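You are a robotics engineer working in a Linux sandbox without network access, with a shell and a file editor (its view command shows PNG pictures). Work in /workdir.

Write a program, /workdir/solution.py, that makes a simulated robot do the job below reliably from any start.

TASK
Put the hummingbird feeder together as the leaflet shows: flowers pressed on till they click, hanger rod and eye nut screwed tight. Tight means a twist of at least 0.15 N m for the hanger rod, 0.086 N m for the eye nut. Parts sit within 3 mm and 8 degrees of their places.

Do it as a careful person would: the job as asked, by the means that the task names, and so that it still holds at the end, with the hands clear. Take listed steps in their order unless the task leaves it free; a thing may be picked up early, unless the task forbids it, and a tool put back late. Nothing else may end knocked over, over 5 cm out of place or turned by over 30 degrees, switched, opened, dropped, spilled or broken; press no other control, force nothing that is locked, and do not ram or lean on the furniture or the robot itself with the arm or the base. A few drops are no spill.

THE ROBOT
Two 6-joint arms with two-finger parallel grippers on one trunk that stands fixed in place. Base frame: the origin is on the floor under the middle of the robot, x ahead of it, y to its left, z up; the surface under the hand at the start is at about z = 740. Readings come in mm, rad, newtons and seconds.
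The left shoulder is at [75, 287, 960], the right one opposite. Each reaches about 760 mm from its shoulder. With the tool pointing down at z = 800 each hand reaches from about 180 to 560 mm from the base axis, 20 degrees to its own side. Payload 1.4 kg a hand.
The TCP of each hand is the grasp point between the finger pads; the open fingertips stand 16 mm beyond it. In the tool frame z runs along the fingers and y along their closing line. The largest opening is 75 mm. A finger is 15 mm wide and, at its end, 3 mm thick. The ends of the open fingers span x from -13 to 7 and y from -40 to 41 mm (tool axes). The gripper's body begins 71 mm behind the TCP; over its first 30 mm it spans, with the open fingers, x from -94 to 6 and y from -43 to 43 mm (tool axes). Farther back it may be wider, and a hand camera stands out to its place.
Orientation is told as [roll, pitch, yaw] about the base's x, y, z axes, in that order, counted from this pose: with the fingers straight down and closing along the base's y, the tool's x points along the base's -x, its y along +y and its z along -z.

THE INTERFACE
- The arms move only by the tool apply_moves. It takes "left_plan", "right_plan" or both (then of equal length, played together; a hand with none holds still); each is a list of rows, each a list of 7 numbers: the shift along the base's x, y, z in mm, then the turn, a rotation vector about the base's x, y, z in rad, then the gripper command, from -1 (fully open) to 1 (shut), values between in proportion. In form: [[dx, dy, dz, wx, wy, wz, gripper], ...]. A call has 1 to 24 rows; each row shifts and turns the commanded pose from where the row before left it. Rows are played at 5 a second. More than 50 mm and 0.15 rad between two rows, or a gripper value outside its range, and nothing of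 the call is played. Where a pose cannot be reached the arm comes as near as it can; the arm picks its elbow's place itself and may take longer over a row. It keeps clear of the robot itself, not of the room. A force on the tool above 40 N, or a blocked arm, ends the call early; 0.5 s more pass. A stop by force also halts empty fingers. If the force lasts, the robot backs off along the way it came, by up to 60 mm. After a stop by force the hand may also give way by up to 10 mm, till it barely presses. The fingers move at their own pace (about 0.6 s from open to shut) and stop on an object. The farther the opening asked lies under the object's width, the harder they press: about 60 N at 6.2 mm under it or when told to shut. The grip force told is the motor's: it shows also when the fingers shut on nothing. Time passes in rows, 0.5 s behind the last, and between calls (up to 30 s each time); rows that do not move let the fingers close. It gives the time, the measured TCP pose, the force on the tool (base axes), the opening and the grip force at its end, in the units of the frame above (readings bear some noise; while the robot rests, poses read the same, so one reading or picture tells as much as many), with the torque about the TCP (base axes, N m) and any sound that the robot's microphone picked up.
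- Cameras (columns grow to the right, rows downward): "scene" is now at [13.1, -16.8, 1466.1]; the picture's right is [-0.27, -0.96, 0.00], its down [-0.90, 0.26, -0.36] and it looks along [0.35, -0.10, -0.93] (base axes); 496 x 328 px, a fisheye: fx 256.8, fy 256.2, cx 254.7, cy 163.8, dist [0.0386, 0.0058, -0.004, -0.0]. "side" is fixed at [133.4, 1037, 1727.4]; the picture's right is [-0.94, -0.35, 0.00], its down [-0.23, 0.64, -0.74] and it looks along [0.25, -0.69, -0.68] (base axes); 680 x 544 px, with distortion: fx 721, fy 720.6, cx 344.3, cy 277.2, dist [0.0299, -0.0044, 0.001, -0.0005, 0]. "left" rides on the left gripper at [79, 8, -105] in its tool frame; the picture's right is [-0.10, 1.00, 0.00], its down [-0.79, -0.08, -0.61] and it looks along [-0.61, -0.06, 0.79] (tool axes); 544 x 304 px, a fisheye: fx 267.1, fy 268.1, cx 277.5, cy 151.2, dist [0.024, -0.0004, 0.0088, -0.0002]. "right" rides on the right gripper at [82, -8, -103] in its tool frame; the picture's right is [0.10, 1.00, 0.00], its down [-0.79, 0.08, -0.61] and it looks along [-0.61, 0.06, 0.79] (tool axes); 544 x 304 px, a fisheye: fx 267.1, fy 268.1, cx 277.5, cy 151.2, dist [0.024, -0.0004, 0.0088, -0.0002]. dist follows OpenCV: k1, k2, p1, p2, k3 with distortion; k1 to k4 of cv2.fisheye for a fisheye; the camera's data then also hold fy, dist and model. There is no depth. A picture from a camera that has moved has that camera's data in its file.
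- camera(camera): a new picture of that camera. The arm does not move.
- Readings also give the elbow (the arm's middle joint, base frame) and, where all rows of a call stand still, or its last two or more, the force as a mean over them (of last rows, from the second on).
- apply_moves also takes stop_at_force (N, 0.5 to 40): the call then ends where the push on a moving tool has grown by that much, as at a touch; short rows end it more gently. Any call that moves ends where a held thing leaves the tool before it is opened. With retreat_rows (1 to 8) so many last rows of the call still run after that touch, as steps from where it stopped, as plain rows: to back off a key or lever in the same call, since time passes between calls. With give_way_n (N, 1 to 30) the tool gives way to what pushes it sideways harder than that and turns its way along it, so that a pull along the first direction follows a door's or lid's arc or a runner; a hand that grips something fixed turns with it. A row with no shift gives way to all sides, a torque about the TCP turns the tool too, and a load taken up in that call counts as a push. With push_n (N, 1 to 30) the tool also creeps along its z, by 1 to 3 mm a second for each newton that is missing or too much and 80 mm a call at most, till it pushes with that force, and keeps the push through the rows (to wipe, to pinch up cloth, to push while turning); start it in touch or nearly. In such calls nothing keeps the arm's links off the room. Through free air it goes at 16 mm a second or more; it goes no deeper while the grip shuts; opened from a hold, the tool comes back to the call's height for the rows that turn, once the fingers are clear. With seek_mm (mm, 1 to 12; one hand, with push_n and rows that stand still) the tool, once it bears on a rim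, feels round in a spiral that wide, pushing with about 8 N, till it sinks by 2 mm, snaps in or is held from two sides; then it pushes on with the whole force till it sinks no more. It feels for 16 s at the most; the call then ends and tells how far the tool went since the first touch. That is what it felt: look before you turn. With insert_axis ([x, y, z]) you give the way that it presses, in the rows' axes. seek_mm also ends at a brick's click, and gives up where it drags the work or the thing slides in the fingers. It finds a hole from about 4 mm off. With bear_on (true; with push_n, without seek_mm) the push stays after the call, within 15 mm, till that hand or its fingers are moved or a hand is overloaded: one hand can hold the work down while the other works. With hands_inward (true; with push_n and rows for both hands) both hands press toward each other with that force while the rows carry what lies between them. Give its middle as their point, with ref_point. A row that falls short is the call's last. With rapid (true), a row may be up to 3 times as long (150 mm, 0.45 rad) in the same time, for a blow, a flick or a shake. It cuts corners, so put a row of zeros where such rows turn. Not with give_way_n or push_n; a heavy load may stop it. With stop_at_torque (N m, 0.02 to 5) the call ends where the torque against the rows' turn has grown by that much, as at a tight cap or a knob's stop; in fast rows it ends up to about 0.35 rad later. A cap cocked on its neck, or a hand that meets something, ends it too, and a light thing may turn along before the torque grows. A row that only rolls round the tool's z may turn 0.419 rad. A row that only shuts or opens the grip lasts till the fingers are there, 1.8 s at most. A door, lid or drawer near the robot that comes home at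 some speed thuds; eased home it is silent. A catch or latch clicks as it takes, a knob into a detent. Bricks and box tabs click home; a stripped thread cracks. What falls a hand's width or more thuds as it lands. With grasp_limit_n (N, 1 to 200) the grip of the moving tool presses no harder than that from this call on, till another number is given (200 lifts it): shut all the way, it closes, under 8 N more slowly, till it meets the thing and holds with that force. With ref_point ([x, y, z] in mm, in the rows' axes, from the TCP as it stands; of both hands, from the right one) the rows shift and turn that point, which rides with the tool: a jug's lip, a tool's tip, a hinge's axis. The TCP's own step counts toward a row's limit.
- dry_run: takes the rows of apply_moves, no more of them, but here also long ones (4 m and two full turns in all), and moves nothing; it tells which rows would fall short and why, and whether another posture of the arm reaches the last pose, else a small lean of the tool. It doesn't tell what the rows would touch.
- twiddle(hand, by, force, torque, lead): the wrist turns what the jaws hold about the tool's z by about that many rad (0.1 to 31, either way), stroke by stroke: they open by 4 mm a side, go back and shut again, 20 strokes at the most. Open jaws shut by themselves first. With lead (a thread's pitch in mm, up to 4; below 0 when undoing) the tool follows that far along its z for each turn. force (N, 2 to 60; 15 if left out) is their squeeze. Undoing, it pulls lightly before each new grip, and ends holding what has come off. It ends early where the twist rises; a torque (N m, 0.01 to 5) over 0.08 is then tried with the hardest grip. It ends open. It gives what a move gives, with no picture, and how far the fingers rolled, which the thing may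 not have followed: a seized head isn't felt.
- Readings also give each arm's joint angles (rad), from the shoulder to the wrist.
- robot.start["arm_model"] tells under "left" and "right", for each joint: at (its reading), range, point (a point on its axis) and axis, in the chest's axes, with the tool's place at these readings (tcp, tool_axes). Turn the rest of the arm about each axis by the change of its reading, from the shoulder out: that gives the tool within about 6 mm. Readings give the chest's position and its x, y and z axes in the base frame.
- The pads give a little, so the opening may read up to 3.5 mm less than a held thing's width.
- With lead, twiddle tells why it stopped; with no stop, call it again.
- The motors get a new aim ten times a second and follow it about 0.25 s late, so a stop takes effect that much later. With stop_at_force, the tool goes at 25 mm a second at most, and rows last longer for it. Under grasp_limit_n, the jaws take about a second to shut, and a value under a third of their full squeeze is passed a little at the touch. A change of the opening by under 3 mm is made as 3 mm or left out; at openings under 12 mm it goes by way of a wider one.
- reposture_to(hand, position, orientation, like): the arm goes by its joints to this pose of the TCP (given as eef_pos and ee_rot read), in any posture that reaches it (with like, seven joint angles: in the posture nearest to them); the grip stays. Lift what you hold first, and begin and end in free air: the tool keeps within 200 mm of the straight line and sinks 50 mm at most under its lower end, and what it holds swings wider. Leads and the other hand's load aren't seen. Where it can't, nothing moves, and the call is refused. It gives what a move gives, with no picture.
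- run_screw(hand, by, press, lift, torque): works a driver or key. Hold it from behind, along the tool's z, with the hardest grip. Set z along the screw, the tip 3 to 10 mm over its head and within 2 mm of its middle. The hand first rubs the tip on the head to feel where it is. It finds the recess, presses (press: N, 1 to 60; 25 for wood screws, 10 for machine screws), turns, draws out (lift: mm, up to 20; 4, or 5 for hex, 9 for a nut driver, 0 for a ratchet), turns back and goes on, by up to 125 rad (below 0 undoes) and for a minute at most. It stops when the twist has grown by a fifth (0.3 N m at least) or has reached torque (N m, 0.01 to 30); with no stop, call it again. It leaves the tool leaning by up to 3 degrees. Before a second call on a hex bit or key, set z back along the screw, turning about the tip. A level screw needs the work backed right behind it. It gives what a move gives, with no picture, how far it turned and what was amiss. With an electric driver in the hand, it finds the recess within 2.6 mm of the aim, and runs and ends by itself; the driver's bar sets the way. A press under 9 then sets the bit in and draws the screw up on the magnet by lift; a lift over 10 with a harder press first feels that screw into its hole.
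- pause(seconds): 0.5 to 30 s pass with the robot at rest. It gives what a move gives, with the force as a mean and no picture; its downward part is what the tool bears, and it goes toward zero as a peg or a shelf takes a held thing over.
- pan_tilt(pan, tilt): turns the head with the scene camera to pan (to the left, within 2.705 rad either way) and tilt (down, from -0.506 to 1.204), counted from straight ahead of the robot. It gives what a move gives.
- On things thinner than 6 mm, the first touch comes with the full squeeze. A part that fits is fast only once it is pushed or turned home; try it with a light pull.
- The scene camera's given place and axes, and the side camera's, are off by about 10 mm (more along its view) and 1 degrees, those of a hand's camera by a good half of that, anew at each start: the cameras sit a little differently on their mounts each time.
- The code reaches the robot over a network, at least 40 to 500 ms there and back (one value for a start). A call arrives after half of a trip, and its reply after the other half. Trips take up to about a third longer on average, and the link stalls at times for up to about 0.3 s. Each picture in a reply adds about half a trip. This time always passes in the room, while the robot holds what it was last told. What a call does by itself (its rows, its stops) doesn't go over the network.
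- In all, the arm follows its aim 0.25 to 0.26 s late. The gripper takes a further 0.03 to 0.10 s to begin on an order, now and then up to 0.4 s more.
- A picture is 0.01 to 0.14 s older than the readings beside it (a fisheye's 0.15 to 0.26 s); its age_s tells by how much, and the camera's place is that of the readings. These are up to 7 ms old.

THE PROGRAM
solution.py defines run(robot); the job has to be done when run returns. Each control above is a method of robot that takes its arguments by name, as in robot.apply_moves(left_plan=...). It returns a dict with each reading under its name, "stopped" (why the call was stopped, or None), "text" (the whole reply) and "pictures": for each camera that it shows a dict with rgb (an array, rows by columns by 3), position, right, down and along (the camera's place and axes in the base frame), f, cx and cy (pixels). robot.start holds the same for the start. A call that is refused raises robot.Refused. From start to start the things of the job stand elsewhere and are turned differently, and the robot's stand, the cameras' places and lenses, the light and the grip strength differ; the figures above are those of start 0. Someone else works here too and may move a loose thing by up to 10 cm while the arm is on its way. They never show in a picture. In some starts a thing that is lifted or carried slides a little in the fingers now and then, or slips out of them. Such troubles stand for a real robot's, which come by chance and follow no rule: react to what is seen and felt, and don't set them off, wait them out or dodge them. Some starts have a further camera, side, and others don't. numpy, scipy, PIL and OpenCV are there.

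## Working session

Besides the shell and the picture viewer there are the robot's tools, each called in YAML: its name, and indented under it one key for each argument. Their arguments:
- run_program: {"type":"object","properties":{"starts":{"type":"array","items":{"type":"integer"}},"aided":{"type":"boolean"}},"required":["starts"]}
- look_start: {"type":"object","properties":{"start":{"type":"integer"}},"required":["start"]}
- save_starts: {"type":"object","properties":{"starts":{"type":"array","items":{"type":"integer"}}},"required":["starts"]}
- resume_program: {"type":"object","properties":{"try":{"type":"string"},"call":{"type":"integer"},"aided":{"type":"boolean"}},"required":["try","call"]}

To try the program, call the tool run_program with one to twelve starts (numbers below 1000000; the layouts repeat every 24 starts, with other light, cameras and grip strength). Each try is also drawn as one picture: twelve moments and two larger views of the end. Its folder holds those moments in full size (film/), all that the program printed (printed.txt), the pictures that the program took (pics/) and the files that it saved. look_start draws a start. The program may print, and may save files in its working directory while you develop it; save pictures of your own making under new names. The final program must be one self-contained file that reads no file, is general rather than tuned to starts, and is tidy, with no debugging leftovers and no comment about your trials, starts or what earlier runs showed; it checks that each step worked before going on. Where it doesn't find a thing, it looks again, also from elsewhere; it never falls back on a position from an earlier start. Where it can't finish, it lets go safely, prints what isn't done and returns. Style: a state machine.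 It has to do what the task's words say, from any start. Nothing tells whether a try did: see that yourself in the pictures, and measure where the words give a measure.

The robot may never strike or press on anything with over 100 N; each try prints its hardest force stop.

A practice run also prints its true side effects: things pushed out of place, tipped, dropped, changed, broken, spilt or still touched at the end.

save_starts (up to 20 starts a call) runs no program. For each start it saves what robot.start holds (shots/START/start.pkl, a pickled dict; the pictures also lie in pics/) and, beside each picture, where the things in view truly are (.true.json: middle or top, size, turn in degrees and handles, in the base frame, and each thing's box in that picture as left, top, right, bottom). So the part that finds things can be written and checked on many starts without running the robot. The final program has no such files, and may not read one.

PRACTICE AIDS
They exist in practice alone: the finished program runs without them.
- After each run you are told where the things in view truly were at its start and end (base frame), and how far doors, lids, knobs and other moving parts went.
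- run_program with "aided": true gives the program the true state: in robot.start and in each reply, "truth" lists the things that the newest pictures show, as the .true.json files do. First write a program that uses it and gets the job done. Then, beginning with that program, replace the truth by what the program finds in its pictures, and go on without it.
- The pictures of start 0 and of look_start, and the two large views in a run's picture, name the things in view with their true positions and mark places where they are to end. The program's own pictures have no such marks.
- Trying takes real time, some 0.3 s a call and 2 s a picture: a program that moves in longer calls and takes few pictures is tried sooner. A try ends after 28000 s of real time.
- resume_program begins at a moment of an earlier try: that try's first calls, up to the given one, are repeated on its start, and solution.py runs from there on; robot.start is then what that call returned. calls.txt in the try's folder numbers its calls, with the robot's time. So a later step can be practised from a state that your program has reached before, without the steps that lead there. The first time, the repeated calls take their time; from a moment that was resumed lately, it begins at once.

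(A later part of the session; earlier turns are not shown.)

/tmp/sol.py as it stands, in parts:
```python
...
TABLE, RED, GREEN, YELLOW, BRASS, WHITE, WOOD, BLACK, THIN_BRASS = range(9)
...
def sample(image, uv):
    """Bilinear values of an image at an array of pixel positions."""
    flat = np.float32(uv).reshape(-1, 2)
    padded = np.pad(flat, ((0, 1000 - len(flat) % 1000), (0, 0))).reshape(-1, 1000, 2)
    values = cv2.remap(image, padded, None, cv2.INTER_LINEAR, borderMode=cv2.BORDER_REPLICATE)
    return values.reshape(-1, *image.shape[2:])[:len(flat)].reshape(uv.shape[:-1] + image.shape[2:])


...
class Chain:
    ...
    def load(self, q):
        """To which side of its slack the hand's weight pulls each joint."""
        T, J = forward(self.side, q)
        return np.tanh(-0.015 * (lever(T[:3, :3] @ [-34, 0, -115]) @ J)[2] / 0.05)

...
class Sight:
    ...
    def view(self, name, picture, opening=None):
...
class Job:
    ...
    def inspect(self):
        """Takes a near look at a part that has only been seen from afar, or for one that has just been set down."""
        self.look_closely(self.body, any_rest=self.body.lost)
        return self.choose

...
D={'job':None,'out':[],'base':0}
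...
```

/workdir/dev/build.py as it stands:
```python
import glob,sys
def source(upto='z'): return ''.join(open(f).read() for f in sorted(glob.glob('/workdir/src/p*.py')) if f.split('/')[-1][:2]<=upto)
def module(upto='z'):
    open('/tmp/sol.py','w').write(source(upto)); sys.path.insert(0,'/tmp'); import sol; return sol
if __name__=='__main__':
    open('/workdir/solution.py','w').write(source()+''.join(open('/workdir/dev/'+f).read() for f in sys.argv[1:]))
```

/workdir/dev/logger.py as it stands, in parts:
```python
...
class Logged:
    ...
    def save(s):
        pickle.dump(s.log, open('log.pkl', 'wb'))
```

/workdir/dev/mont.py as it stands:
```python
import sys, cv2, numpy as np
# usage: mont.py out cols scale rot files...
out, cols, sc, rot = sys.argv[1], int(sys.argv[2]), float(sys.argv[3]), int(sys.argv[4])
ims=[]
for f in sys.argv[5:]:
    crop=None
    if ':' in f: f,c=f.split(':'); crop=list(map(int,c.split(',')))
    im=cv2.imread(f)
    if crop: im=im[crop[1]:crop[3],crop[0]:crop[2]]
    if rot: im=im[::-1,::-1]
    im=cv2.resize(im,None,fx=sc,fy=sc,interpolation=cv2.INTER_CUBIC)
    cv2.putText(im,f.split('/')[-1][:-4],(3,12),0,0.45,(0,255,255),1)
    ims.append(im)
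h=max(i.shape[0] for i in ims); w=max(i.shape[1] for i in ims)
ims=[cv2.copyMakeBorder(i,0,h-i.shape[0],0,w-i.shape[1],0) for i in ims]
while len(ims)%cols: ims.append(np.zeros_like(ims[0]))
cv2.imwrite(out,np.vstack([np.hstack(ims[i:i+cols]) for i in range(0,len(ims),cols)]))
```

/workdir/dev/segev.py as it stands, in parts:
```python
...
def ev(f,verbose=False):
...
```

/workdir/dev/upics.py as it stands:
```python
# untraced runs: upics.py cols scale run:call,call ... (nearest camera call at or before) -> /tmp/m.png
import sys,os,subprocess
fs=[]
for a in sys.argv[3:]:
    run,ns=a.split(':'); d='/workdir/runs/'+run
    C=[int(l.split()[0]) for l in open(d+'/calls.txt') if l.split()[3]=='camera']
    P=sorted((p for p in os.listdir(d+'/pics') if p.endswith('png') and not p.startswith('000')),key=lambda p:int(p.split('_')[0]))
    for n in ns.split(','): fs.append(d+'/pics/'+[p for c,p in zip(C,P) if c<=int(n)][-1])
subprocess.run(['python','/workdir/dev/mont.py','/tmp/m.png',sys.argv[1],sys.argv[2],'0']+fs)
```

View /tmp/m.png

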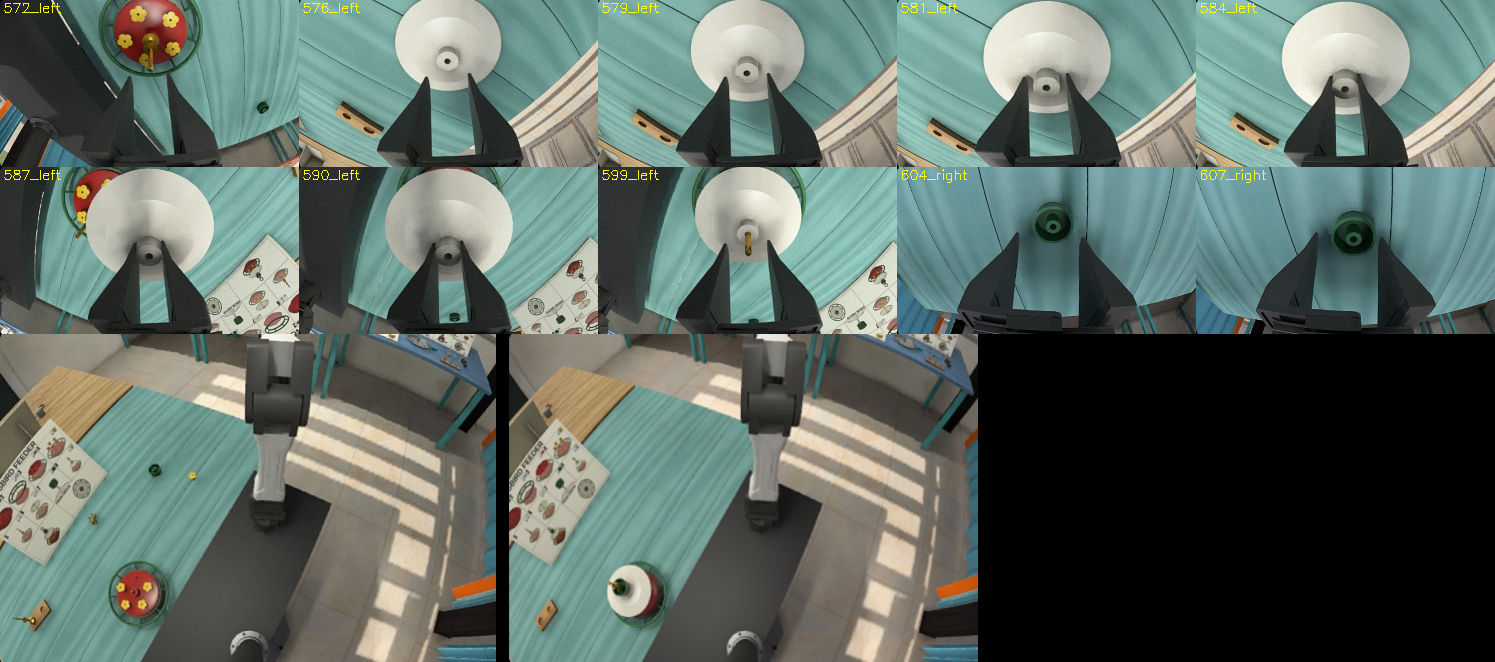

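```bash
cd /workdir; cat src/p2_vision.py | sed -n 1,130p; cat dev/ovl.py
```

```text
# ---------------------------------------------------------------- pictures

TABLE, RED, GREEN, YELLOW, BRASS, WHITE, WOOD, BLACK, THIN_BRASS = range(9)
# Mean and spread of log(R / G), log(G / B) and log(G), each relative to the table's colour.
COLOURS = np.float32([
    [[0.0, 0.0, -0.05], [0.12, 0.07, 0.35]], [[1.5, 0.0, -1.1], [0.4, 0.17, 0.5]],
    [[-0.1, 0.33, -0.65], [0.2, 0.11, 0.45]], [[0.62, 1.15, 0.0], [0.15, 0.35, 0.4]],
    [[0.68, 1.0, -0.5], [0.22, 0.35, 0.55]], [[0.45, 0.0, 0.2], [0.11, 0.08, 0.3]],
    [[0.75, 0.35, -0.25], [0.12, 0.1, 0.35]], [[0.38, 0.0, -1.15], [0.16, 0.12, 0.4]],
    [[0.26, 0.33, -0.25], [0.12, 0.14, 0.4]]])


def sample(image, uv):
    """Bilinear values of an image at an array of pixel positions."""
    flat = np.float32(uv).reshape(-1, 2)
    padded = np.pad(flat, ((0, 1000 - len(flat) % 1000), (0, 0))).reshape(-1, 1000, 2)
    values = cv2.remap(image, padded, None, cv2.INTER_LINEAR, borderMode=cv2.BORDER_REPLICATE)
    return values.reshape(-1, *image.shape[2:])[:len(flat)].reshape(uv.shape[:-1] + image.shape[2:])


class View:
    """A fisheye picture with the likelihood of each colour at each pixel."""

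    def __init__(self, picture, table_colour):
        self.focal = np.array([picture["f"], picture.get("fy", picture["f"])])
        self.centre = np.array([picture["cx"], picture["cy"]])
        self.dist = np.array(picture["dist"])[:4]
        self.rgb = np.float32(picture["rgb"])
        self.size = np.array(self.rgb.shape[1::-1])
        smooth = cv2.GaussianBlur(self.rgb, (0, 0), 0.6)
        logs = np.log(smooth + 8)
        some = logs[::4, ::4].reshape(-1, 3)
        red, green, blue = some.T
        teal = some[(2 * green - red - blue > 0.19) & (green > red) & (green - blue < 0.3) & (abs(green - 4.9) < 0.5)]
        self.table_colour = np.median(teal, 0) if len(teal) > 0.12 * len(some) else table_colour
        logs -= self.table_colour
        tint = np.stack([logs[..., 0] - logs[..., 1], logs[..., 1] - logs[..., 2], logs[..., 1]], -1)
        odds = np.stack([-0.5 * (((tint - mean) / spread) ** 2).sum(-1) - np.log(spread.prod())
                         for mean, spread in COLOURS])
        odds = np.exp(0.6 * (odds - odds.max(0)))
        self.colour = np.float32(odds / odds.sum(0))
        self.colour[BRASS] += self.colour[YELLOW] + self.colour[THIN_BRASS] * np.clip(tint[..., 1] / 0.6, 0, 1)
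        self.colour[YELLOW] = self.colour[BRASS]
        self.brightness = tint[..., 2]
        self.glare = np.float32((smooth[..., 1] > 232) & (smooth[..., 2] > 170))
        self.blind = np.zeros(self.rgb.shape[:2], np.float32)
        self.allow_for_sun(smooth, tint)

    def allow_for_sun(self, rgb, tint):
        """Sunlight bleaches the table and the flowers nearly to white, but the petals stay a little short of blue."""
        red, green, blue = np.moveaxis(rgb / np.maximum(np.percentile(rgb[::2, ::2], 99.9, axis=(0, 1)), 238), -1, 0)
        sunny, yellow = self.brightness > 0.38, np.minimum(red, green)
        petals = sunny * (yellow > 0.93) * np.clip((yellow - blue - 0.008) / 0.022, 0, 1)
        table = np.float32(sunny * (1 - petals) * (tint[..., 0] < 0.27) * (abs(tint[..., 1]) < 0.15) * (red < 0.96))
        self.colour[YELLOW] = np.maximum(self.colour[YELLOW], petals * (cv2.blur(table, (121, 121)) > 0.06))
        self.colour[TABLE] = np.maximum(self.colour[TABLE], table)
        self.colour[WHITE] *= 1 - table

    def bend(self, angle):
        u = angle * angle
        return angle * (1 + u * (self.dist[0] + u * (self.dist[1] + u * (self.dist[2] + u * self.dist[3]))))

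    def project(self, points):
        r = np.maximum(np.hypot(points[..., 0], points[..., 1]), 1e-9)
        angle = np.minimum(np.arctan2(r, points[..., 2]), 1.6)
        return points[..., :2] * (self.bend(angle) / r)[..., None] * self.focal + self.centre

    def rays(self, uv):
        m = (uv - self.centre) / self.focal
        r = np.maximum(np.linalg.norm(m, axis=-1), 1e-9)
        angles = np.linspace(0, 1.5, 600)
        angle = np.interp(r, self.bend(angles), angles)
        return np.concatenate([m * (np.sin(angle) / r)[..., None], np.cos(angle)[..., None]], -1)

    def shows(self, uv):
        return ((uv > 3) & (uv < self.size - 4)).all(-1) & (sample(self.blind, uv) < 0.1)

    def slopes(self, points, normals):
        """Pixels that each point moves along its normal for a mm of each camera coordinate."""
        uv = self.project(points)
        return np.stack([((self.project(points + 0.01 * e) - uv) * normals).sum(-1) * 100 for e in np.eye(3)], -1)


# ---------------------------------------------------------------- shapes

class Lathe:
    """A solid of revolution from its (radius, height) profile, with the outside to the right of the profile.

    One of colour -1 hides what is behind it but has no edges that can be relied on.
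    """

    def __init__(self, profile, colour, T=None, flush=-1):
        self.profile, self.colour, self.flush = np.array(profile, float), colour, flush
        self.T = pose() if T is None else T
        self.run = np.diff(self.profile, axis=0)
        self.length = np.linalg.norm(self.run, axis=1)
        self.normal = np.c_[self.run[:, 1], -self.run[:, 0]] / self.length[:, None]
        self.level = (self.normal * self.profile[:-1]).sum(1)
        self.face = np.cumsum(np.r_[0, (self.normal[1:] * self.normal[:-1]).sum(1) < 0.83])
        self.middle = UP * (self.profile[:, 1].min() + self.profile[:, 1].max()) / 2
        self.radius = np.hypot(self.profile[:, 0], self.profile[:, 1] - self.middle[2]).max() + 0.1

    def cast(self, eye, rays):
        """The distance along each ray to the solid, and the face that is hit."""
        depth, face = np.full(len(rays), np.inf), np.zeros(len(rays), int)
        to_middle = self.middle - eye
        near = to_middle @ to_middle - (rays @ to_middle) ** 2 < self.radius ** 2
        if not near.any():
            return depth, face
        d = rays[near]
        a, b, c, dz = (d[:, :2] ** 2).sum(1)[:, None], (d[:, :2] @ eye[:2])[:, None], eye[:2] @ eye[:2], d[:, 2:]
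        nr, nz = self.normal.T
        k = self.level - nz * eye[2]
        A, B, C = nr ** 2 * a - (nz * dz) ** 2, nr ** 2 * b + k * nz * dz, nr ** 2 * c - k * k
        root = np.sqrt(np.maximum(B * B - A * C, 0))
        A = np.where(abs(A) < 1e-12, 1e-12, A)
        best = np.inf
        for t in ((-B - root) / A, (-B + root) / A):
            r = np.sqrt(np.maximum(a * t * t + 2 * b * t + c, 0)) - self.profile[:-1, 0]
            z = eye[2] + dz * t - self.profile[:-1, 1]
            along = r * self.run[:, 0] + z * self.run[:, 1]
            hit = (t > 0) & (abs(r * nr + z * nz) < 1e-3) & (along >= 0) & (along <= self.length ** 2)
            best = np.minimum(best, np.where(hit, t, np.inf))
        depth[near], face[near] = best.min(1), self.face[best.argmin(1)]
        return depth, face

    def edges(self, eye, spacing):
        """Points on the rims and flanks that show as edges from the eye, with tangents and outward normals."""
# usage: ovl.py out half scale run:call:name[:bodyidx] ...   overlay of the model at a checkpoint on its newest picture
import sys,glob,json,cv2,pickle; sys.path.insert(0,'/workdir/dev')
from ck import *
def getview(j,run,n):
    L=pickle.load(open(f'/workdir/runs/{run}/log.pkl','rb'))
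    import replay
    L=replay.load(f'/workdir/runs/{run}'); base=getattr(getview,'base',0); i=n-base
    while L[i][0]!='camera': i-=1
    (c,p),=L[i][2]['pictures'].items(); p=replay.pic(p)
    return j.sight.view(c,p,j.arms[c].opening if c in S.SIDES else None)
def draw(j,v,b,half,sc):
    cam=j.world.camera_frame(v); T,H=j.world.relative(cam,j.world.body_frame(b))
    f=j.sight.fit(v,cam[0],b,T,H@j.world.P@H.T+np.diag([.3]*3+[1e-4]*3)); T=S.nudged(T,f.step)
    c=v.project(S.act(T,b.kind.middle)); x0,y0=(c-half).astype(int)
    im=cv2.warpAffine(np.uint8(v.rgb[:,:,::-1]),np.float32([[sc,0,-x0*sc],[0,sc,-y0*sc]]),(2*half*sc,2*half*sc),flags=cv2.INTER_CUBIC)
    for p,m,bd in zip(v.project(S.act(T,f.line.points)),f.matched,f.line.border):
        cv2.circle(im,tuple(((p-[x0,y0])*sc).round().astype(int)),1,((0,255,0) if bd else (255,255,0)) if m>0.4 else ((0,0,255) if bd else (255,0,255)),-1)
    cv2.putText(im,'%.2f'%f.score,(3,14),0,0.5,(0,255,255),1); return im
if __name__=='__main__':
    half,sc=int(sys.argv[2]),int(sys.argv[3]); ims=[]
    for a in sys.argv[4:]:
        run,n,k=a.split(':'); j=load(run,int(n)); ims.append(draw(j,getview(j,run,int(n)),j.world.bodies[int(k)],half,sc))
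    cols=min(len(ims),3)
    while len(ims)%cols: ims.append(ims[0]*0)
    cv2.imwrite(sys.argv[1],np.vstack([np.hstack(ims[i:i+cols]) for i in range(0,len(ims),cols)]))
```

```bash
cd /workdir && sed -n 215,378p src/p2_vision.py; sed -n 140,185p src/p5_sight.py; grep -n "rod" runs/039_start316/trace.txt | cut -c1-150 | head -50
```

```text
    lifted = rows[:, :3] + 0.05 * rows[:, 6:]
    rows = rows[cast(own + others, unit(lifted))[0] > np.linalg.norm(lifted, axis=1) - 0.3]
    uv = view.project(rows[:, :3])
    n = unit(view.project(rows[:, :3] + 0.1 * rows[:, 3:6]) - uv)[:, ::-1] * [-1, 1]
    probes = view.rays(np.vstack([uv + k * n for k in (-2.2, -0.25, 0.25, 2.2)]))
    depth, colour, face = (v.reshape(4, -1) for v in cast(own + others, probes))
    clean = (face[0] == face[1]) & (face[2] == face[3])
    thin = (colour[1] != colour[2]) & (colour[0] == colour[3])
    keep = np.where(colour[1] == colour[2], clean & (face[1] != face[2]),
                    thin | (colour[0] == colour[1]) & (colour[3] == colour[2]))
    flip = depth[1] > depth[2]
    n[flip] *= -1
    inner, outer = np.where(flip, colour[2], colour[1]), np.where(flip, colour[1], colour[2])
    trust = np.where(thin, 0.1, np.where(clean, 1, 0.3))
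    return Outline(act(inv(T), rows[:, :3]), n, inner, outer, trust).only(keep & (inner >= 0))


# ---------------------------------------------------------------- fitting outlines to a picture

def find_edges(view, line, uv, reach):
    """How far along its normal the picture's edge lies from each outline point, and how clear it is (0 to 1)."""
    s = np.arange(-int(2 * reach) - 6, int(2 * reach) + 7) * 0.5
    probes = uv[:, None] + line.normals[:, None] * s[:, None]
    along = 0.8 * (line.normals[:, ::-1] * [1, -1])[:, None]
    rgb = sum(sample(view.rgb, probes + k * along) for k in (-1, 0, 1)) / 3
    slope, contrast = np.zeros((2, *probes.shape[:2]))
    slope[:, 2:-2] = np.linalg.norm(rgb[:, 4:] - rgb[:, :-4] + rgb[:, 3:-1] - rgb[:, 1:-3], axis=2) / 3
    shaded_green = 0.5 * sample(view.colour[BLACK], probes) * (line.inner == GREEN)[:, None]
    own = line.colour_at(view.colour, probes) + shaded_green
    inside = np.maximum(own[:, :-6], own[:, 2:-4])
    contrast[:, 3:-3] = np.where(line.border[:, None], inside - own[:, 6:], np.minimum(own[:, :-6], own[:, 6:]))
    peak = (slope >= np.roll(slope, 1, 1)) & (slope > np.roll(slope, -1, 1)) & (abs(s) <= reach) & (slope > 2.5)
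    clear = peak * np.clip(contrast, 0, 1) * slope / (slope + 8)
    i, j = np.arange(len(uv)), np.clip((clear / (1 + (s / reach) ** 2)).argmax(1), 1, len(s) - 2)
    before, top, after = slope[i, j - 1], slope[i, j], slope[i, j + 1]
    offset = s[j] + 0.25 * np.clip((before - after) / np.minimum(before - 2 * top + after, -1e-6), -1, 1)
    return offset, np.where(clear[i, j] > 0.12, clear[i, j], 0)


def edge_jacobian(view, line, T):
    """Pixels that each outline point moves along its normal for a step of the thing."""
    points = act(T, line.points)
    slopes = view.slopes(points, line.normals)
    return np.c_[slopes, np.cross(points - T[:3, 3], slopes)]


def align(view, line, T, covariance):
    """Slides an outline through the two ways in which its picture is least certain.

    Returns the best step, the colour contrast there, and the doubt in pixels that is left.
    """
    line = line.only(line.border)
    line = line.only(slice(None, None, len(line.points) // 120 + 1))
    values, vectors = np.linalg.eigh(covariance)
    root = vectors * np.sqrt(np.maximum(values, 0))
    _, pixels, ways = np.linalg.svd(edge_jacobian(view, line, T) @ root / math.sqrt(len(line.points) / 2),
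                                    full_matrices=False)
    stride = max(1.2, pixels[0] / 8)
    axes = [np.arange(-n, n + 1) * stride / max(p, 1e-6) for p in pixels[:2] for n in [int(3.2 * p / stride)]]
    grid = np.stack(np.meshgrid(*axes), -1).reshape(-1, 2)
    steps = grid @ ways[:2] @ root.T
    points = act(T, line.points)[:, None]
    uv = view.project(points + steps[:, :3] + np.cross(steps[:, 3:], points - T[:3, 3]))
    images = {c: cv2.GaussianBlur(view.colour[c], (0, 0), 0.5 * stride) for c in np.unique(line.inner)}
    n = line.normals[:, None] * max(stride, 1.5)
    inside = np.maximum(line.colour_at(images, uv - n), line.colour_at(images, uv - n / 2))
    contrast = ((inside - line.colour_at(images, uv + 1.3 * n)) * view.shows(uv)).mean(0)
    best = np.argmax(contrast - 0.008 * (grid ** 2).sum(1))
    return steps[best], contrast[best], max(stride, pixels[2])


def overlap(view, shape, T, others, kind):
    """How well a shape covers the patch of its colour in the picture (0 to 1), and how bright that patch is."""
    middle = act(T, kind.middle)
    half = 1.25 * view.focal[0] * kind.span / norm(middle) + 2
    uv = view.project(middle) + np.stack(np.meshgrid(*[np.linspace(-half, half, 56)] * 2), -1)
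    rays = view.rays(uv).reshape(-1, 3)
    depth, colour, _ = (v.reshape(56, 56) for v in cast(placed(shape, T), rays))
    free = view.shows(uv) & (cast(others, rays)[0].reshape(56, 56) >= depth)
    due = cv2.GaussianBlur(np.float32(colour == kind.colour), (0, 0), 0.3 + 20 / half) * free
    free = free * cv2.dilate(np.float32(due > 0.1), np.ones((15, 15), np.uint8)) * (1 - 0.8 * sample(view.glare, uv))
    seen = sample(view.colour[kind.colour], uv)
    shared = np.minimum(due, seen) * free
    return (shared.sum() / max((np.maximum(due, seen) * free).sum(), 1e-6),
            (shared * sample(view.brightness, uv)).sum() / max(shared.sum(), 1e-6))


class Fit:
    """The pose of a thing in a picture, as a step from the expected pose, and the evidence for it."""

    def __init__(self, view, trace, T, covariance):
        self.step, self.score, self.count, self.surprise = np.zeros(6), 0.0, 0, 0.0
        self.line = trace(T)
        if self.line.border.sum() < 10:
            return
        prior = np.linalg.inv(covariance + np.diag([1e-3] * 3 + [1e-8] * 3))
        self.step, _, doubt = align(view, self.line, T, covariance)
        reaches = [r for r in (7, 5, 3.5) if r < 2 + 2 * doubt] + [2.2, 1.6]
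        for reach in reaches:
            now = nudged(T, self.step)
            if reach in (reaches[0], 2.2):
                self.line = trace(now)
            if self.line.border.sum() < 10:
                self.count = self.score = 0
                return
            self.improve(view, now, prior, reach)
        self.surprise = math.sqrt(self.step @ prior @ self.step)

    def improve(self, view, now, prior, reach):
        line = self.line
        uv = view.project(act(now, line.points))
        offset, clear = find_edges(view, line, uv, reach)
        weight = clear * line.trust * np.where(line.border, 1, 0.6 * (reach < 3)) / 0.3 ** 2
        weight *= min(1, 60 / max(1, (line.trust * (clear > 0)).sum()))
        # Three further unknowns take up what all edges share: a swelling and a shift of the picture.
        J = np.c_[edge_jacobian(view, line, now), line.border, line.normals]
        seen = offset + J[:, :6] @ self.step + 0.15 * line.border
        shared = np.diag([0] * 6 + [1 / 0.25 ** 2, 1 / 0.12 ** 2, 1 / 0.12 ** 2])
        x = np.r_[self.step, 0, 0, 0]
        for _ in range(4):
            w = weight / (1 + ((seen - J @ x) / (0.3 * reach)) ** 2)
            info, pull = (J.T * w) @ J + shared, J.T @ (w * seen)
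            x = np.linalg.solve(info + np.pad(prior, (0, 3)), pull)
        self.step = x[:6]
        gain = info[:6, 6:] @ np.linalg.inv(info[6:, 6:])
        self.info, self.pull = info[:6, :6] - gain @ info[6:, :6], pull[:6] - gain @ pull[6:]
        self.matched = (clear > 0) * np.exp(-0.5 * ((seen - J @ x) / 0.8) ** 2)
        counted = np.where(line.border, 1, 0.3) * np.where(self.matched > 0.3, 1, 1 - 0.8 * sample(view.glare, uv))
        self.count, self.score = int(line.border.sum()), float(self.matched @ counted / counted.sum())


# ---------------------------------------------------------------- the fingers as seen by the hand's camera

FINGER = np.array([[-61.23, 3.03, -46.73], [-15.27, -0.04, 3.57], [-3.85, 0.1, 16.57], [6.31, 0.18, 16.7],
                   [7.34, 2.45, 15.97], [7.55, 7.19, -11.59], [8.4, 19.29, -42.97]])


def nominal_mount(side):
    along = unit([-0.609, -0.0594 * SIDES[side], 0.791])
    down = unit(np.cross(along, [-0.097 * SIDES[side], 0.995, 0]))
    return pose(np.array([np.cross(down, along), down, along]).T, [79, 7.6 * SIDES[side], -104.5])


def finger_outline(view, T, opening):
    """The outline of both fingers, for the tool at pose T in the camera."""
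    points, normals = [], []
    for sign in (-1, 1):
        corners = (FINGER + [0, opening / 2, 0]) * [1, sign, 1]
        for a, b, count in zip(corners, corners[1:], (24, 5, 3, 2, 12, 14)):
            points.append(a + np.outer((np.arange(count) + 0.5) / count, b - a))
            run = view.project(act(T, points[-1] + 0.001 * (b - a))) - view.project(act(T, points[-1]))
            normals.append(unit(run)[:, ::-1] * [sign, -sign])
    points, normals = np.vstack(points), np.vstack(normals)
    return Outline(points, normals, np.full(len(points), BLACK), np.full(len(points), -1), np.ones(len(points)))


def hide_hand(view, T, opening):
    """Marks the pixels that the fingers and the gripper's body cover."""
    corners = np.vstack([FINGER, [[9, 26, -52], [12, 33, -72], [-90, 33, -72], [-90, 3, -72]]])
    finger = np.vstack([np.linspace(a, b, 6) for a, b in zip(corners, np.roll(corners, -1, 0))]) + [0, opening / 2, 0]
    body = np.vstack([np.linspace([10, -75, -62], [10, 75, -62], 12), np.linspace([10, 75, -110], [10, -75, -110], 12)])
    for polygon in (finger, finger * [1, -1, 1], body):
        cv2.fillPoly(view.blind, [np.int32(view.project(act(T, polygon)).round())], 1)
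    view.blind = cv2.dilate(view.blind, np.ones((7, 7), np.uint8))
            middle = act(eye @ world.pose(body), body.kind.middle)
            size = view.focal[0] * body.kind.span / norm(middle)
            inside = (abs(view.project(middle) - view.size / 2) < view.size / 2 + size).all()
            if inside and (body in first or not body.fitted and (size > 11 or view.name not in SIDES)):
                sizes[body] = size * (1 + body.sure) * (1 + 2 * (body in first))
        near = sorted(sizes, key=sizes.get, reverse=True)
        seen = [body for body in near if self.follow(view, body)]
        built = [body for body in near if body in world.built()]
        if not set(built) & set(seen) and any(self.follow_feeder(view, body, 9) for body in built):
            seen += [body for body in built if self.follow(view, body)]
        return seen

    def follow_feeder(self, view, body, spread):
        """Finds a fitted part again though all that is built may have been pushed about so far."""
        return self.observe(view, body, self.world.doubt(self.world.built(), spread * (RESTING + 0.01 * SPIN)))

    def follow(self, view, body):
        """Finds a part again though it may have slid in the fingers or been pushed; a loose one may get lost."""
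        world = self.world
        if body.hand:
            up = world.chains[body.hand].tool()[2]
            axes, spreads = rot_y(math.atan2(up[0], up[2])), SLIDES + SWING * (body.kind is RING)
            return any(self.observe(view, body, world.doubt([body], spread, np.zeros(3), axes)) for spread in spreads)
        if body.fitted:
            return self.follow_feeder(view, body, 1)
        lying, near = abs(body.T[2, 2]) < 0.5, norm(world.camera_frame(view)[0][:3, 3] - body.T[:3, 3]) < 330
        if (lying or body.tumbled) and near and not body.sure:
            body.lost = True
            self.search(view, [body], body.tumbled)
            body.lost = False
        for spread in (1, 9):
            pushed = world.doubt([body], spread * (RESTING + SPIN * (0.03 if lying else 0.01)))
            seen = self.observe(view, body, np.hstack([pushed, world.hand_doubt(view.name)]))
            if seen is not False:
                return seen
            body.turn_known = body.kind is NUT
        self.give_up(body)
        return False

    def give_up(self, body):
        """Notes that a loose part is not where it was thought to be."""
        body.lost = True
        if not body.sure:
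            self.disproved.append(act(body.T, body.kind.middle)[:2])

    def seeds(self, view, camera, body):
214: 329 PICK rod t=567 left rest None hold [ 0.   0.  50.7] lean 0.00 cant 0.00 cost 0.5 
215: 332   look left 0.1s rod:0.69/118/4.8 +3   
216: 334   look left 0.0s rod:0.81/114/2.4 +3   
217: 337   look left 0.0s rod:0.78/120/1.9 +3   
218: 339   look left 0.3s rod:0.73/160/3.4 +3   
219: 341   look left 0.0s rod:0.75/184/0.4 +3   
221: 343   look left 0.0s rod:0.76/215/0.9 +3   
225: 348   look left 0.0s rod:0.65/178/1.5 +2  inhand [ 1.8  1.  52.1] [ -11.6  -21.2 -999.7] 
226: 348 FIT rod t=601 
227: 350   look left 0.1s rod:0.56/138/2.5 cove:0.89/50/3.0 +2  inhand [ 1.9  1.7 51.9] [  -8.4  -40.5 -999.1] rel 6.49 2.89 h 92.65 tilt 5 -11
228: 353   look left 0.1s rod:0.59/151/1.3 cove:0.86/40/1.0 +2  inhand [ 2.   1.7 51.5] [  -5.5  -41.5 -999.1] rel 1.57 1.16 h 79.03 tilt -3 -4
234: 364 REGRIP rod t=636 
235: 368   look left 0.1s rod:0.59/244/2.2 cove:0.90/49/1.3 +2   rel -0.06 0.06 h 67.07 tilt -2 -1
240: 380   look left 0.1s rod:0.50/241/0.9 cove:0.90/52/0.9 +2   rel -0.04 -0.03 h 66.44 tilt -3 -1
245: 392   look left 0.1s rod:0.57/250/1.0 cove:0.88/46/0.6 +2   rel -0.06 -0.01 h 65.79 tilt -2 -1
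250: 402   look left 0.1s rod:0.50/254/0.9X cove:0.91/55/1.0 +1   rel -0.10 0.00 h 64.48 tilt -2 0
255: 413   look left 0.1s rod:0.60/248/0.6 cove:0.90/49/0.7 +2   rel -0.05 -0.00 h 64.16 tilt -2 -0
260: 423   look left 0.1s rod:0.57/250/0.7 cove:0.88/48/0.5 +2   rel -0.07 -0.01 h 63.34 tilt -1 -0
265: 434   look left 0.1s rod:0.60/244/0.9 cove:0.85/55/0.4 +2   rel -0.09 0.00 h 62.66 tilt -2 -1
270: 445   look left 0.1s rod:0.53/251/0.7 cove:0.85/50/0.4 +2   rel -0.06 -0.01 h 61.88 tilt -1 -1
275: 456   look left 0.1s rod:0.58/249/0.7 cove:0.91/46/0.5 +2   rel -0.05 -0.04 h 60.93 tilt -1 -1
280: 466   look left 0.1s rod:0.51/249/0.9 cove:0.90/47/0.3 +2   rel -0.09 -0.02 h 60.42 tilt -1 -1
285: 473 LEAVE rod t=908 
286: 475   look left 0.0s rod:0.61/107/1.1 cove:0.76/34/0.3 +2   rel -0.15 0.06 h 61.23 tilt -3 5
297: 490   look left 0.1s guar:0.89/57/0.5 cove:0.98/11/1.0 rod:0.74/47/0.5 +4  inhand [ 1.6 -0.1 37.3] [    1.1     3.2 -1000. ] 
304: 506   look left 0.1s guar:0.91/61/0.7 rod:0.89/62/0.8 +3   rel 0.09 0.72 h 36.70 tilt -4 0
315: 523   look right 0.1s guar:0.86/49/1.2 rod:0.81/12/0.5 moat:0.78/65/0.2 +4  inhand [ 0.8 -0.  23.3] [   -0.2     3.9 -1000. ] rel 0.24 -2.29 h 11
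322: 535   look right 0.1s guar:0.99/63/0.6 rod:0.71/26/0.5 moat:0.72/119/0.5 +4   rel -0.28 -0.81 h 70.22 tilt -6 3
351: 577   look left 0.1s guar:0.97/55/0.8 rod:0.81/12/0.7 nut:0.76/44/1.7 moat:0.69/104/1.7 +4  inhand [-3.  -0.  37.7] [  71.3    2.3 -997.5] rel -0
422: 741 END t=1470 dish:[293.3   3.9 740.1] ring:[293.3   5.3 764.1] cove:[293.1   3.7 776.2] rod:[293.3   3.8 799.5] guar:[293.4   4.1 836.5] moat:[
```

```bash
cd /workdir && cat dev/ck.py dev/replay.py; ls runs/039_start316/ck | sort -n | tr '\n' ' '; python dev/build.py trace.py >/dev/null; python dev/ovl.py /tmp/m.png 85 3 039_start316:348:8 039_start316:388:8 039_start316:409:8; python dev/build.py
```

```text
import sys,pickle; sys.path.insert(0,'/workdir/dev'); import build
open('/tmp/sol.py','w').write(build.source()+open('/workdir/dev/trace.py').read()); sys.path.insert(0,'/tmp'); import sol as S
import numpy as np
class Fake:
    log=[0]; Refused=RuntimeError
def load(run,n):
    name,b=pickle.load(open(f'/workdir/runs/{run}/ck/{n}.pkl','rb')); j=S.Pk.loads(b); S.D['job']=j; j.rig.robot=Fake(); return j
_load=load
def load(run,n):
    j=_load(run,n)
    if hasattr(j.room,'block'): j.world.block=j.room.block@S.pose(S.rot_z(0.095),[-30,0,0])
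    for b in j.world.bodies: b.__dict__.setdefault('extras',[]); b.__dict__.setdefault('tumbled',False)
    j.__dict__.setdefault('spot',None); j.__dict__.setdefault('search',iter(S.SEARCH)); j.planner and j.planner.__dict__.setdefault('shunned',[])
    return j
import pickle,cv2,numpy as np,glob
def load(d):
    L=pickle.load(open(d+'/log.pkl','rb')); files={c:sorted(glob.glob(f'{d}/pics/*_{c}.png'),key=lambda f:int(f.split('/')[-1].split('_')[0])) for c in('left','right','scene','side')}
    for i,(n,k,r) in enumerate(L):
        for c,p in r.get('pictures',{}).items():
            if files[c]: p['file']=files[c].pop(0)
    return L
def pic(p):
    return dict(p,rgb=cv2.imread(p['file'])[:,:,::-1].copy())
31.pkl 54.pkl 61.pkl 76.pkl 84.pkl 87.pkl 101.pkl 119.pkl 122.pkl 136.pkl 147.pkl 149.pkl 152.pkl 167.pkl 177.pkl 180.pkl 183.pkl 200.pkl 207.pkl 217.pkl 233.pkl 235.pkl 238.pkl 254.pkl 262.pkl 277.pkl 290.pkl 293.pkl 296.pkl 309.pkl 324.pkl 326.pkl 329.pkl 348.pkl 364.pkl 377.pkl 388.pkl 399.pkl 409.pkl 420.pkl 430.pkl 442.pkl 452.pkl 463.pkl 473.pkl 475.pkl 487.pkl 503.pkl 506.pkl 520.pkl 532.pkl 535.pkl 553.pkl 561.pkl 574.pkl 596.pkl 608.pkl 619.pkl 630.pkl 643.pkl 656.pkl 667.pkl 678.pkl 688.pkl 699.pkl 710.pkl 721.pkl 734.pkl 736.pkl 
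```

View /tmp/m.png

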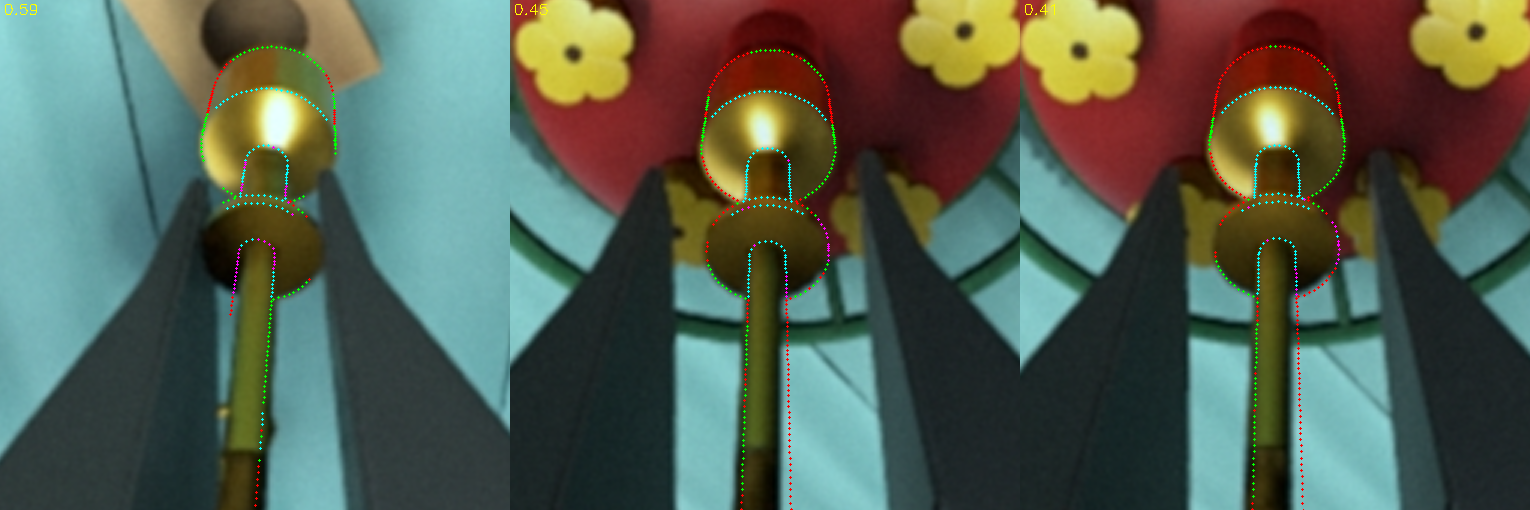

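```bash
cd /workdir && cat dev/seg.py dev/segev.py dev/segvar.py dev/segsum.py | cut -c1-260; ls /tmp/seg | wc -l; nproc
```

```text
# caches, for each pick-to-seat stretch, the state right after the grip and the later events
import sys,os,re; sys.path.insert(0,'/workdir/dev')
from ck import *
import replay
os.makedirs('/tmp/seg',exist_ok=True); os.makedirs('/tmp/ag',exist_ok=True); os.chdir('/tmp/ag')
Fake.slim=lambda s,r:r
def upd(j,r):
    j.rig.reading=r
    for x in S.SIDES: j.world.follow(x,S.joints_read(x,r))
def look(j,r,first):
    (c,p),=r['pictures'].items(); v=j.sight.view(c,replay.pic(p),j.arms[c].opening); return S.study(j,v,first,False)
if __name__=='__main__':
  for run in sys.argv[1:]:
    T=open(f'/workdir/runs/{run}/trace.txt').read().split('\n'); L=replay.load('/workdir/runs/'+run)
    st=[(int(m.group(1)),m.group(2),m.group(3),l) for l in T for m in [re.match(r' *(\d+) ([A-Z_]+) ?([a-z]*)',l)] if m]
    for a,b,c in zip(st,st[1:],st[2:]):
        if a[1]!='PICK' or b[1]!='FIT' or c[1] not in('PRESS','LEAVE','REGRIP'): continue
        try:
            j=load(run,a[0]); j.choose(); body=j.body; side=a[3].split()[4]; j.arm=j.arms[side]; j.arm.set_fingers=lambda *x:0
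            j.grasp=load(run,b[0]).grasp; S.D['job']=j
            for i in range(a[0]+1,b[0]):
                if L[i][0]=='camera': look(j,L[i][2],(body,))
                else: upd(j,L[i][2])
                if 'grasp_limit_n' in L[i][1]: j.close_on(body); break
            del j.arm.set_fingers; j.rig.robot=None
            n1=max(int(l.split()[0]) for l in T if ' glide ' in l and b[0]<int(l.split()[0])<=c[0])
            if c[1]=='REGRIP': n1+=1
            if c[1]=='PRESS': n1=next((k for k in range(n1,n1+6) if 'snap' in L[k][2]['text']),n1)
            pickle.dump((S.Pk.dumps(j),[(k,L[k][0],L[k][2]) for k in range(i+1,n1+1)],b[0]),open(f'/tmp/seg/{a[2]}-{run}-{a[0]}.pkl','wb'))
        except Exception as e: print(run,a[0],repr(e)[:80])
# scores in-hand slide models: error of the held part's estimated place when it is truly on its pin
import sys,os,glob,time; sys.path.insert(0,'/workdir/dev')
os.environ['OMP_NUM_THREADS']=os.environ['OPENBLAS_NUM_THREADS']='1'
from seg import *
import cv2; cv2.setNumThreads(1)
old=S.Sight.follow
WIDE=np.array([2,0.3,3,0.02,0.1,0.03])
def slide(world,body,down,rest):
    G=world.doubt([body],rest,np.zeros(3)); g=np.zeros((len(G),1))
    g[body.slot][:3,0]=down*world.chains[body.hand].tool()[2,:3]*[1,0,1]
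    return np.hstack([G,g])
def mk(f):
    def follow(self,view,body):
        if body.hand: return any(self.observe(view,body,d) for d in f(self.world,body))
        return old(self,view,body)
    return follow
def v0(w,b):
    for s in(1,3): yield w.doubt([b],s*WIDE,np.zeros(3))
def ry(w,b): return 0.1 if b.kind is S.RING else 0.03
def v1(w,b):
    yield slide(w,b,3,[.3,.2,.3,.01,ry(w,b),.02]); yield slide(w,b,9,[.6,.4,.6,.02,3*ry(w,b),.04]); yield w.doubt([b],3*WIDE,np.zeros(3))
def v2(w,b):
    yield slide(w,b,3,[.3,.2,.3,.02,.1,.03]); yield slide(w,b,9,[.6,.4,.6,.06,.3,.09])
def v3(w,b):
    yield slide(w,b,3,[.1,.1,.1,.003,.1 if b.kind is S.RING else .005,.01]); yield slide(w,b,9,[.3,.2,.3,.01,3*ry(w,b),.03])
V=dict(v0=v0,v1=v1,v2=v2,v3=v3)
if os.path.exists('/workdir/dev/segvar.py'): exec(open('/workdir/dev/segvar.py').read())
def ev(f,verbose=False):
    b,E,nfit=pickle.load(open(f,'rb')); j=S.Pk.loads(b); S.D['job']=j; j.rig.robot=Fake(); S.D['out'].clear()
    body,step=j.body,j.step; first=True; hs=[]; miss=0
    for k,n,r in E:
        if n=='camera':
            if k>nfit and first: step.support.turn_known=False; first=False
            seen=look(j,r,(body,) if k<=nfit else (body,*step.guides)); miss+=body not in seen
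            if verbose: print(k,S.D['out'][-1])
        else: upd(j,r)
    T=j.world.pose(body)
    return np.r_[j.over_support()-[0,0,step.loose],T[:2,2]*1e3,miss]
if __name__=='__main__':
    name=sys.argv[1]
    if name!='src': S.Sight.follow=mk(V[name])
    fs=sorted(sum((glob.glob(f'/tmp/seg/{p}*') for p in sys.argv[2:]),[]))
    os.makedirs('/tmp/sev',exist_ok=True)
    for f in fs:
        r=ev(f,len(fs)<4); np.save(f'/tmp/sev/{name}-{os.path.basename(f)[:-4]}.npy',r)
        if len(fs)<4: print(f,r)
def tab(rows):
    def f(w,b):
        up=w.chains[b.hand].tool()[2]
        for r in rows: yield w.doubt([b],r,np.zeros(3),S.rot_y(np.arctan2(up[0],up[2])))
    return f
V['v4']=tab([[.6,.2,3,.01,.03,.02],[.6,.3,9,.02,.04,.03],[3,.9,6,.06,.3,.09]])
V['v5']=tab([[.6,.2,1.5,.01,.03,.02],[.6,.3,9,.02,.04,.03],[3,.9,6,.06,.3,.09]])
V['v6']=tab([[1,.2,2.5,.01,.02,.02],[1,.3,9,.02,.04,.03],[3,.9,6,.06,.3,.09]])
V['v7']=tab([[.5,.2,2.5,.01,.02,.02],[.5,.3,9,.02,.03,.03],[3,.9,6,.06,.3,.09]])
import sys,glob,os,numpy as np
np.set_printoptions(precision=2,suppress=True,linewidth=170)
V=sys.argv[1:]; BAD=('rod-038_start295-329','nut-038_start297-706')
for p in('ring','cove','flow','rod','guar','moat','nut'):
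    N=[os.path.basename(f)[len(V[0])+1:] for f in sorted(glob.glob(f'/tmp/sev/{V[0]}-{p}*'))]
    N=[n for n in N if all(os.path.exists(f'/tmp/sev/{v}-{n}') for v in V) and n[:-4] not in BAD]
    if not N: continue
    R=np.array([[np.load(f'/tmp/sev/{v}-{n}') for n in N] for v in V])
    for v,r in zip(V,R):
        xy=np.hypot(r[:,0],r[:,1]); z=r[:,2]-np.median(r[:,2]); t=np.hypot(r[:,3],r[:,4])
        print(f'{p:5s}{v:4s} n={len(N)} xy',np.percentile(xy,[50,90,100]),'z med %.2f'%np.median(r[:,2]),np.percentile(abs(z),[50,90,100]),'tilt',np.percentile(t,[50,90,100]).round(),'miss',r[:,5].sum())
    d=np.abs(R[-1,:,:3]-R[0,:,:3]).max(1)
    for i in np.argsort(-d)[:3]:
        if d[i]>1.5: print('     ',N[i],R[0,i].round(1),R[-1,i].round(1))
    for i in np.nonzero(R[-1,:,5])[0]: print('      miss',N[i],R[:,i,5])
611
2
```

```bash
cd /workdir && ls /tmp/seg | cut -d- -f1,2 | sed 's/_start.*//' | sort | uniq -c | grep -E "rod|nut"; cat > dev/segev2.py <<'E'
# brass colour variants on cached pick->seat stretches: seat error and scores
import sys,inspect; sys.path.insert(0,'/workdir/dev')
from segev import *
name=sys.argv[1]; src=inspect.getsource(S.find_edges)
a='0.5 * sample(view.colour[BLACK], probes) * (line.inner == GREEN)[:, None]'
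if name!='b0':
    assert a in src
    exec(src.replace(a,{'b1':'0.5 * sample(view.colour[BLACK], probes) * np.isin(line.inner,(GREEN,BRASS))[:, None]',
      'b2':'sample(view.colour[BLACK], probes) * (0.5*(line.inner==GREEN)+0.3*(line.inner==BRASS))[:, None]'}[name]),S.__dict__)
os.makedirs('/tmp/sev',exist_ok=True); out={}
for f in sorted(sum((glob.glob(f'/tmp/seg/{p}*') for p in sys.argv[2:]),[])):
    try: r=ev(f)
    except Exception as e: print(f,repr(e)[:80]); continue
    k=os.path.basename(f)[:-4]; np.save(f'/tmp/sev/{name}-{k}.npy',r)
    out[k]=[float(x) for l in S.D['out'] for x in re.findall(k[:3]+r':([\d.]+)/',l)]
pickle.dump(out,open(f'/tmp/sev/scores-{name}.pkl','wb'))
E
(python dev/seg.py $(ls runs | grep -E "^039_") > /tmp/s1.txt 2>&1 &  python dev/seg.py $(ls runs | grep -E "^042_") > /tmp/s2.txt 2>&1; wait); tail -3 /tmp/s1.txt /tmp/s2.txt;  ls /tmp/seg | cut -d- -f1,2 | sed 's/_start.*//' | sort | uniq -c | grep -E "rod|nut"
```

```text
     11 nut-032
     12 nut-033
     11 nut-034
      2 nut-036
      6 nut-037
     10 nut-038
     11 rod-032
     12 rod-033
     11 rod-034
      4 rod-036
      6 rod-037
     10 rod-038
     11 nut-032
     12 nut-033
     11 nut-034
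      2 nut-036
      6 nut-037
     10 nut-038
     11 nut-039
     12 nut-042
     11 rod-032
     12 rod-033
     11 rod-034
      4 rod-036
      6 rod-037
     10 rod-038
     11 rod-039
     12 rod-042tail: option used in invalid context -- 3
```

```bash
cd /workdir && (python dev/segev2.py b0 rod nut & python dev/segev2.py b1 rod nut; wait); python dev/segev2.py b2 rod nut; python dev/segsum.py b0 b2 b1; python - <<'E'
import pickle,numpy as np
np.set_printoptions(precision=2,suppress=True,linewidth=170)
for p in('rod','nut'):
  for v in('b0','b2','b1'):
    d=pickle.load(open(f'/tmp/sev/scores-{v}.pkl','rb')); s=np.sort([min(x) for k,x in d.items() if k.startswith(p) and x]); print(p,v,s[:10],np.median(s))
E
```

```text
rod  b0   n=76 xy [1.43 2.71 3.95] z med -2.44 [0.5  0.97 1.44] tilt [10. 17. 58.] miss 0.0
rod  b2   n=76 xy [1.45 2.88 3.91] z med -2.30 [0.41 0.9  1.24] tilt [11. 18. 62.] miss 0.0
rod  b1   n=76 xy [1.49 2.9  3.78] z med -2.23 [0.44 0.86 1.15] tilt [11. 16. 62.] miss 0.0
nut  b0   n=74 xy [1.28 1.76 2.44] z med -1.54 [0.33 0.89 1.89] tilt [ 10.  14. 106.] miss 0.0
nut  b2   n=74 xy [1.29 1.81 2.43] z med -1.54 [0.33 0.97 1.78] tilt [  9.  14. 108.] miss 0.0
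nut  b1   n=74 xy [1.28 1.81 2.41] z med -1.55 [0.36 0.94 1.9 ] tilt [ 10.  15. 108.] miss 0.0
rod b0 [0.56 0.6  0.63 0.64 0.66 0.66 0.66 0.66 0.67 0.67] 0.72
rod b2 [0.59 0.63 0.67 0.67 0.67 0.68 0.68 0.69 0.69 0.7 ] 0.75
rod b1 [0.59 0.63 0.67 0.68 0.68 0.68 0.68 0.69 0.7  0.7 ] 0.75
nut b0 [0.47 0.59 0.65 0.65 0.69 0.7  0.71 0.71 0.72 0.72] 0.79
nut b2 [0.47 0.59 0.6  0.64 0.65 0.68 0.7  0.7  0.7  0.7 ] 0.79
nut b1 [0.47 0.59 0.6  0.64 0.66 0.67 0.68 0.69 0.69 0.7 ] 0.77
```

```bash
cd /workdir && python - <<'E'
import cv2,glob,numpy as np,os
R=[]
fs=[(int(f.split('/')[1]),f) for f in glob.glob('shots/*/pics/000_left.png')]+[(int(f.split('start')[1].split('/')[0]),f) for f in glob.glob('runs/04[1-4]_start*/pics/000_left.png')+glob.glob('runs/039_start*/pics/000_left.png')]
for s,f in dict(fs).items():
    im=cv2.imread(f).astype(float); fin=np.median(im[255:290,120:170].reshape(-1,3),0)[::-1]
    R.append((fin.mean(),s,fin.round(),im.mean().round()))
R.sort(key=lambda r:r[0])
for i,r in enumerate(R):
    if i<22 or r[1] in(415,316,423,325): print(i,*r[1:])
print(len(R))
E
N=$(awk '$2>560 && $2<700 && $4=="camera"{printf "%s,",$1}' runs/044_start415/calls.txt | sed 's/,$//'); echo $N; python dev/upics.py 6 0.46 044_start415:$N
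```

```text
0 127 [23. 27. 30.] 104.0
1 19 [29. 32. 35.] 118.0
2 331 [31. 36. 39.] 133.0
3 317 [37. 38. 40.] 103.0
4 340 [38. 40. 39.] 102.0
5 126 [41. 41. 38.] 90.0
6 333 [44. 41. 37.] 94.0
7 164 [44. 44. 40.] 106.0
8 138 [46. 46. 43.] 84.0
9 135 [47. 46. 43.] 91.0
10 129 [50. 48. 44.] 99.0
11 13 [48. 49. 52.] 101.0
12 193 [53. 51. 49.] 85.0
13 100 [49. 52. 53.] 101.0
14 312 [54. 53. 52.] 89.0
15 111 [54. 54. 56.] 92.0
16 422 [55. 56. 53.] 121.0
17 142 [61. 54. 51.] 90.0
18 412 [55. 56. 55.] 99.0
19 320 [55. 56. 56.] 123.0
20 181 [54. 57. 60.] 120.0
21 326 [55. 59. 57.] 135.0
28 423 [58. 60. 59.] 102.0
36 415 [59. 65. 68.] 103.0
115 316 [79. 87. 88.] 112.0
176 325 [144. 177. 132.] 118.0
181
313,321,324,330,334,337,339,341,345,348,353,358,361,364,366,368,373,376,381,386
```

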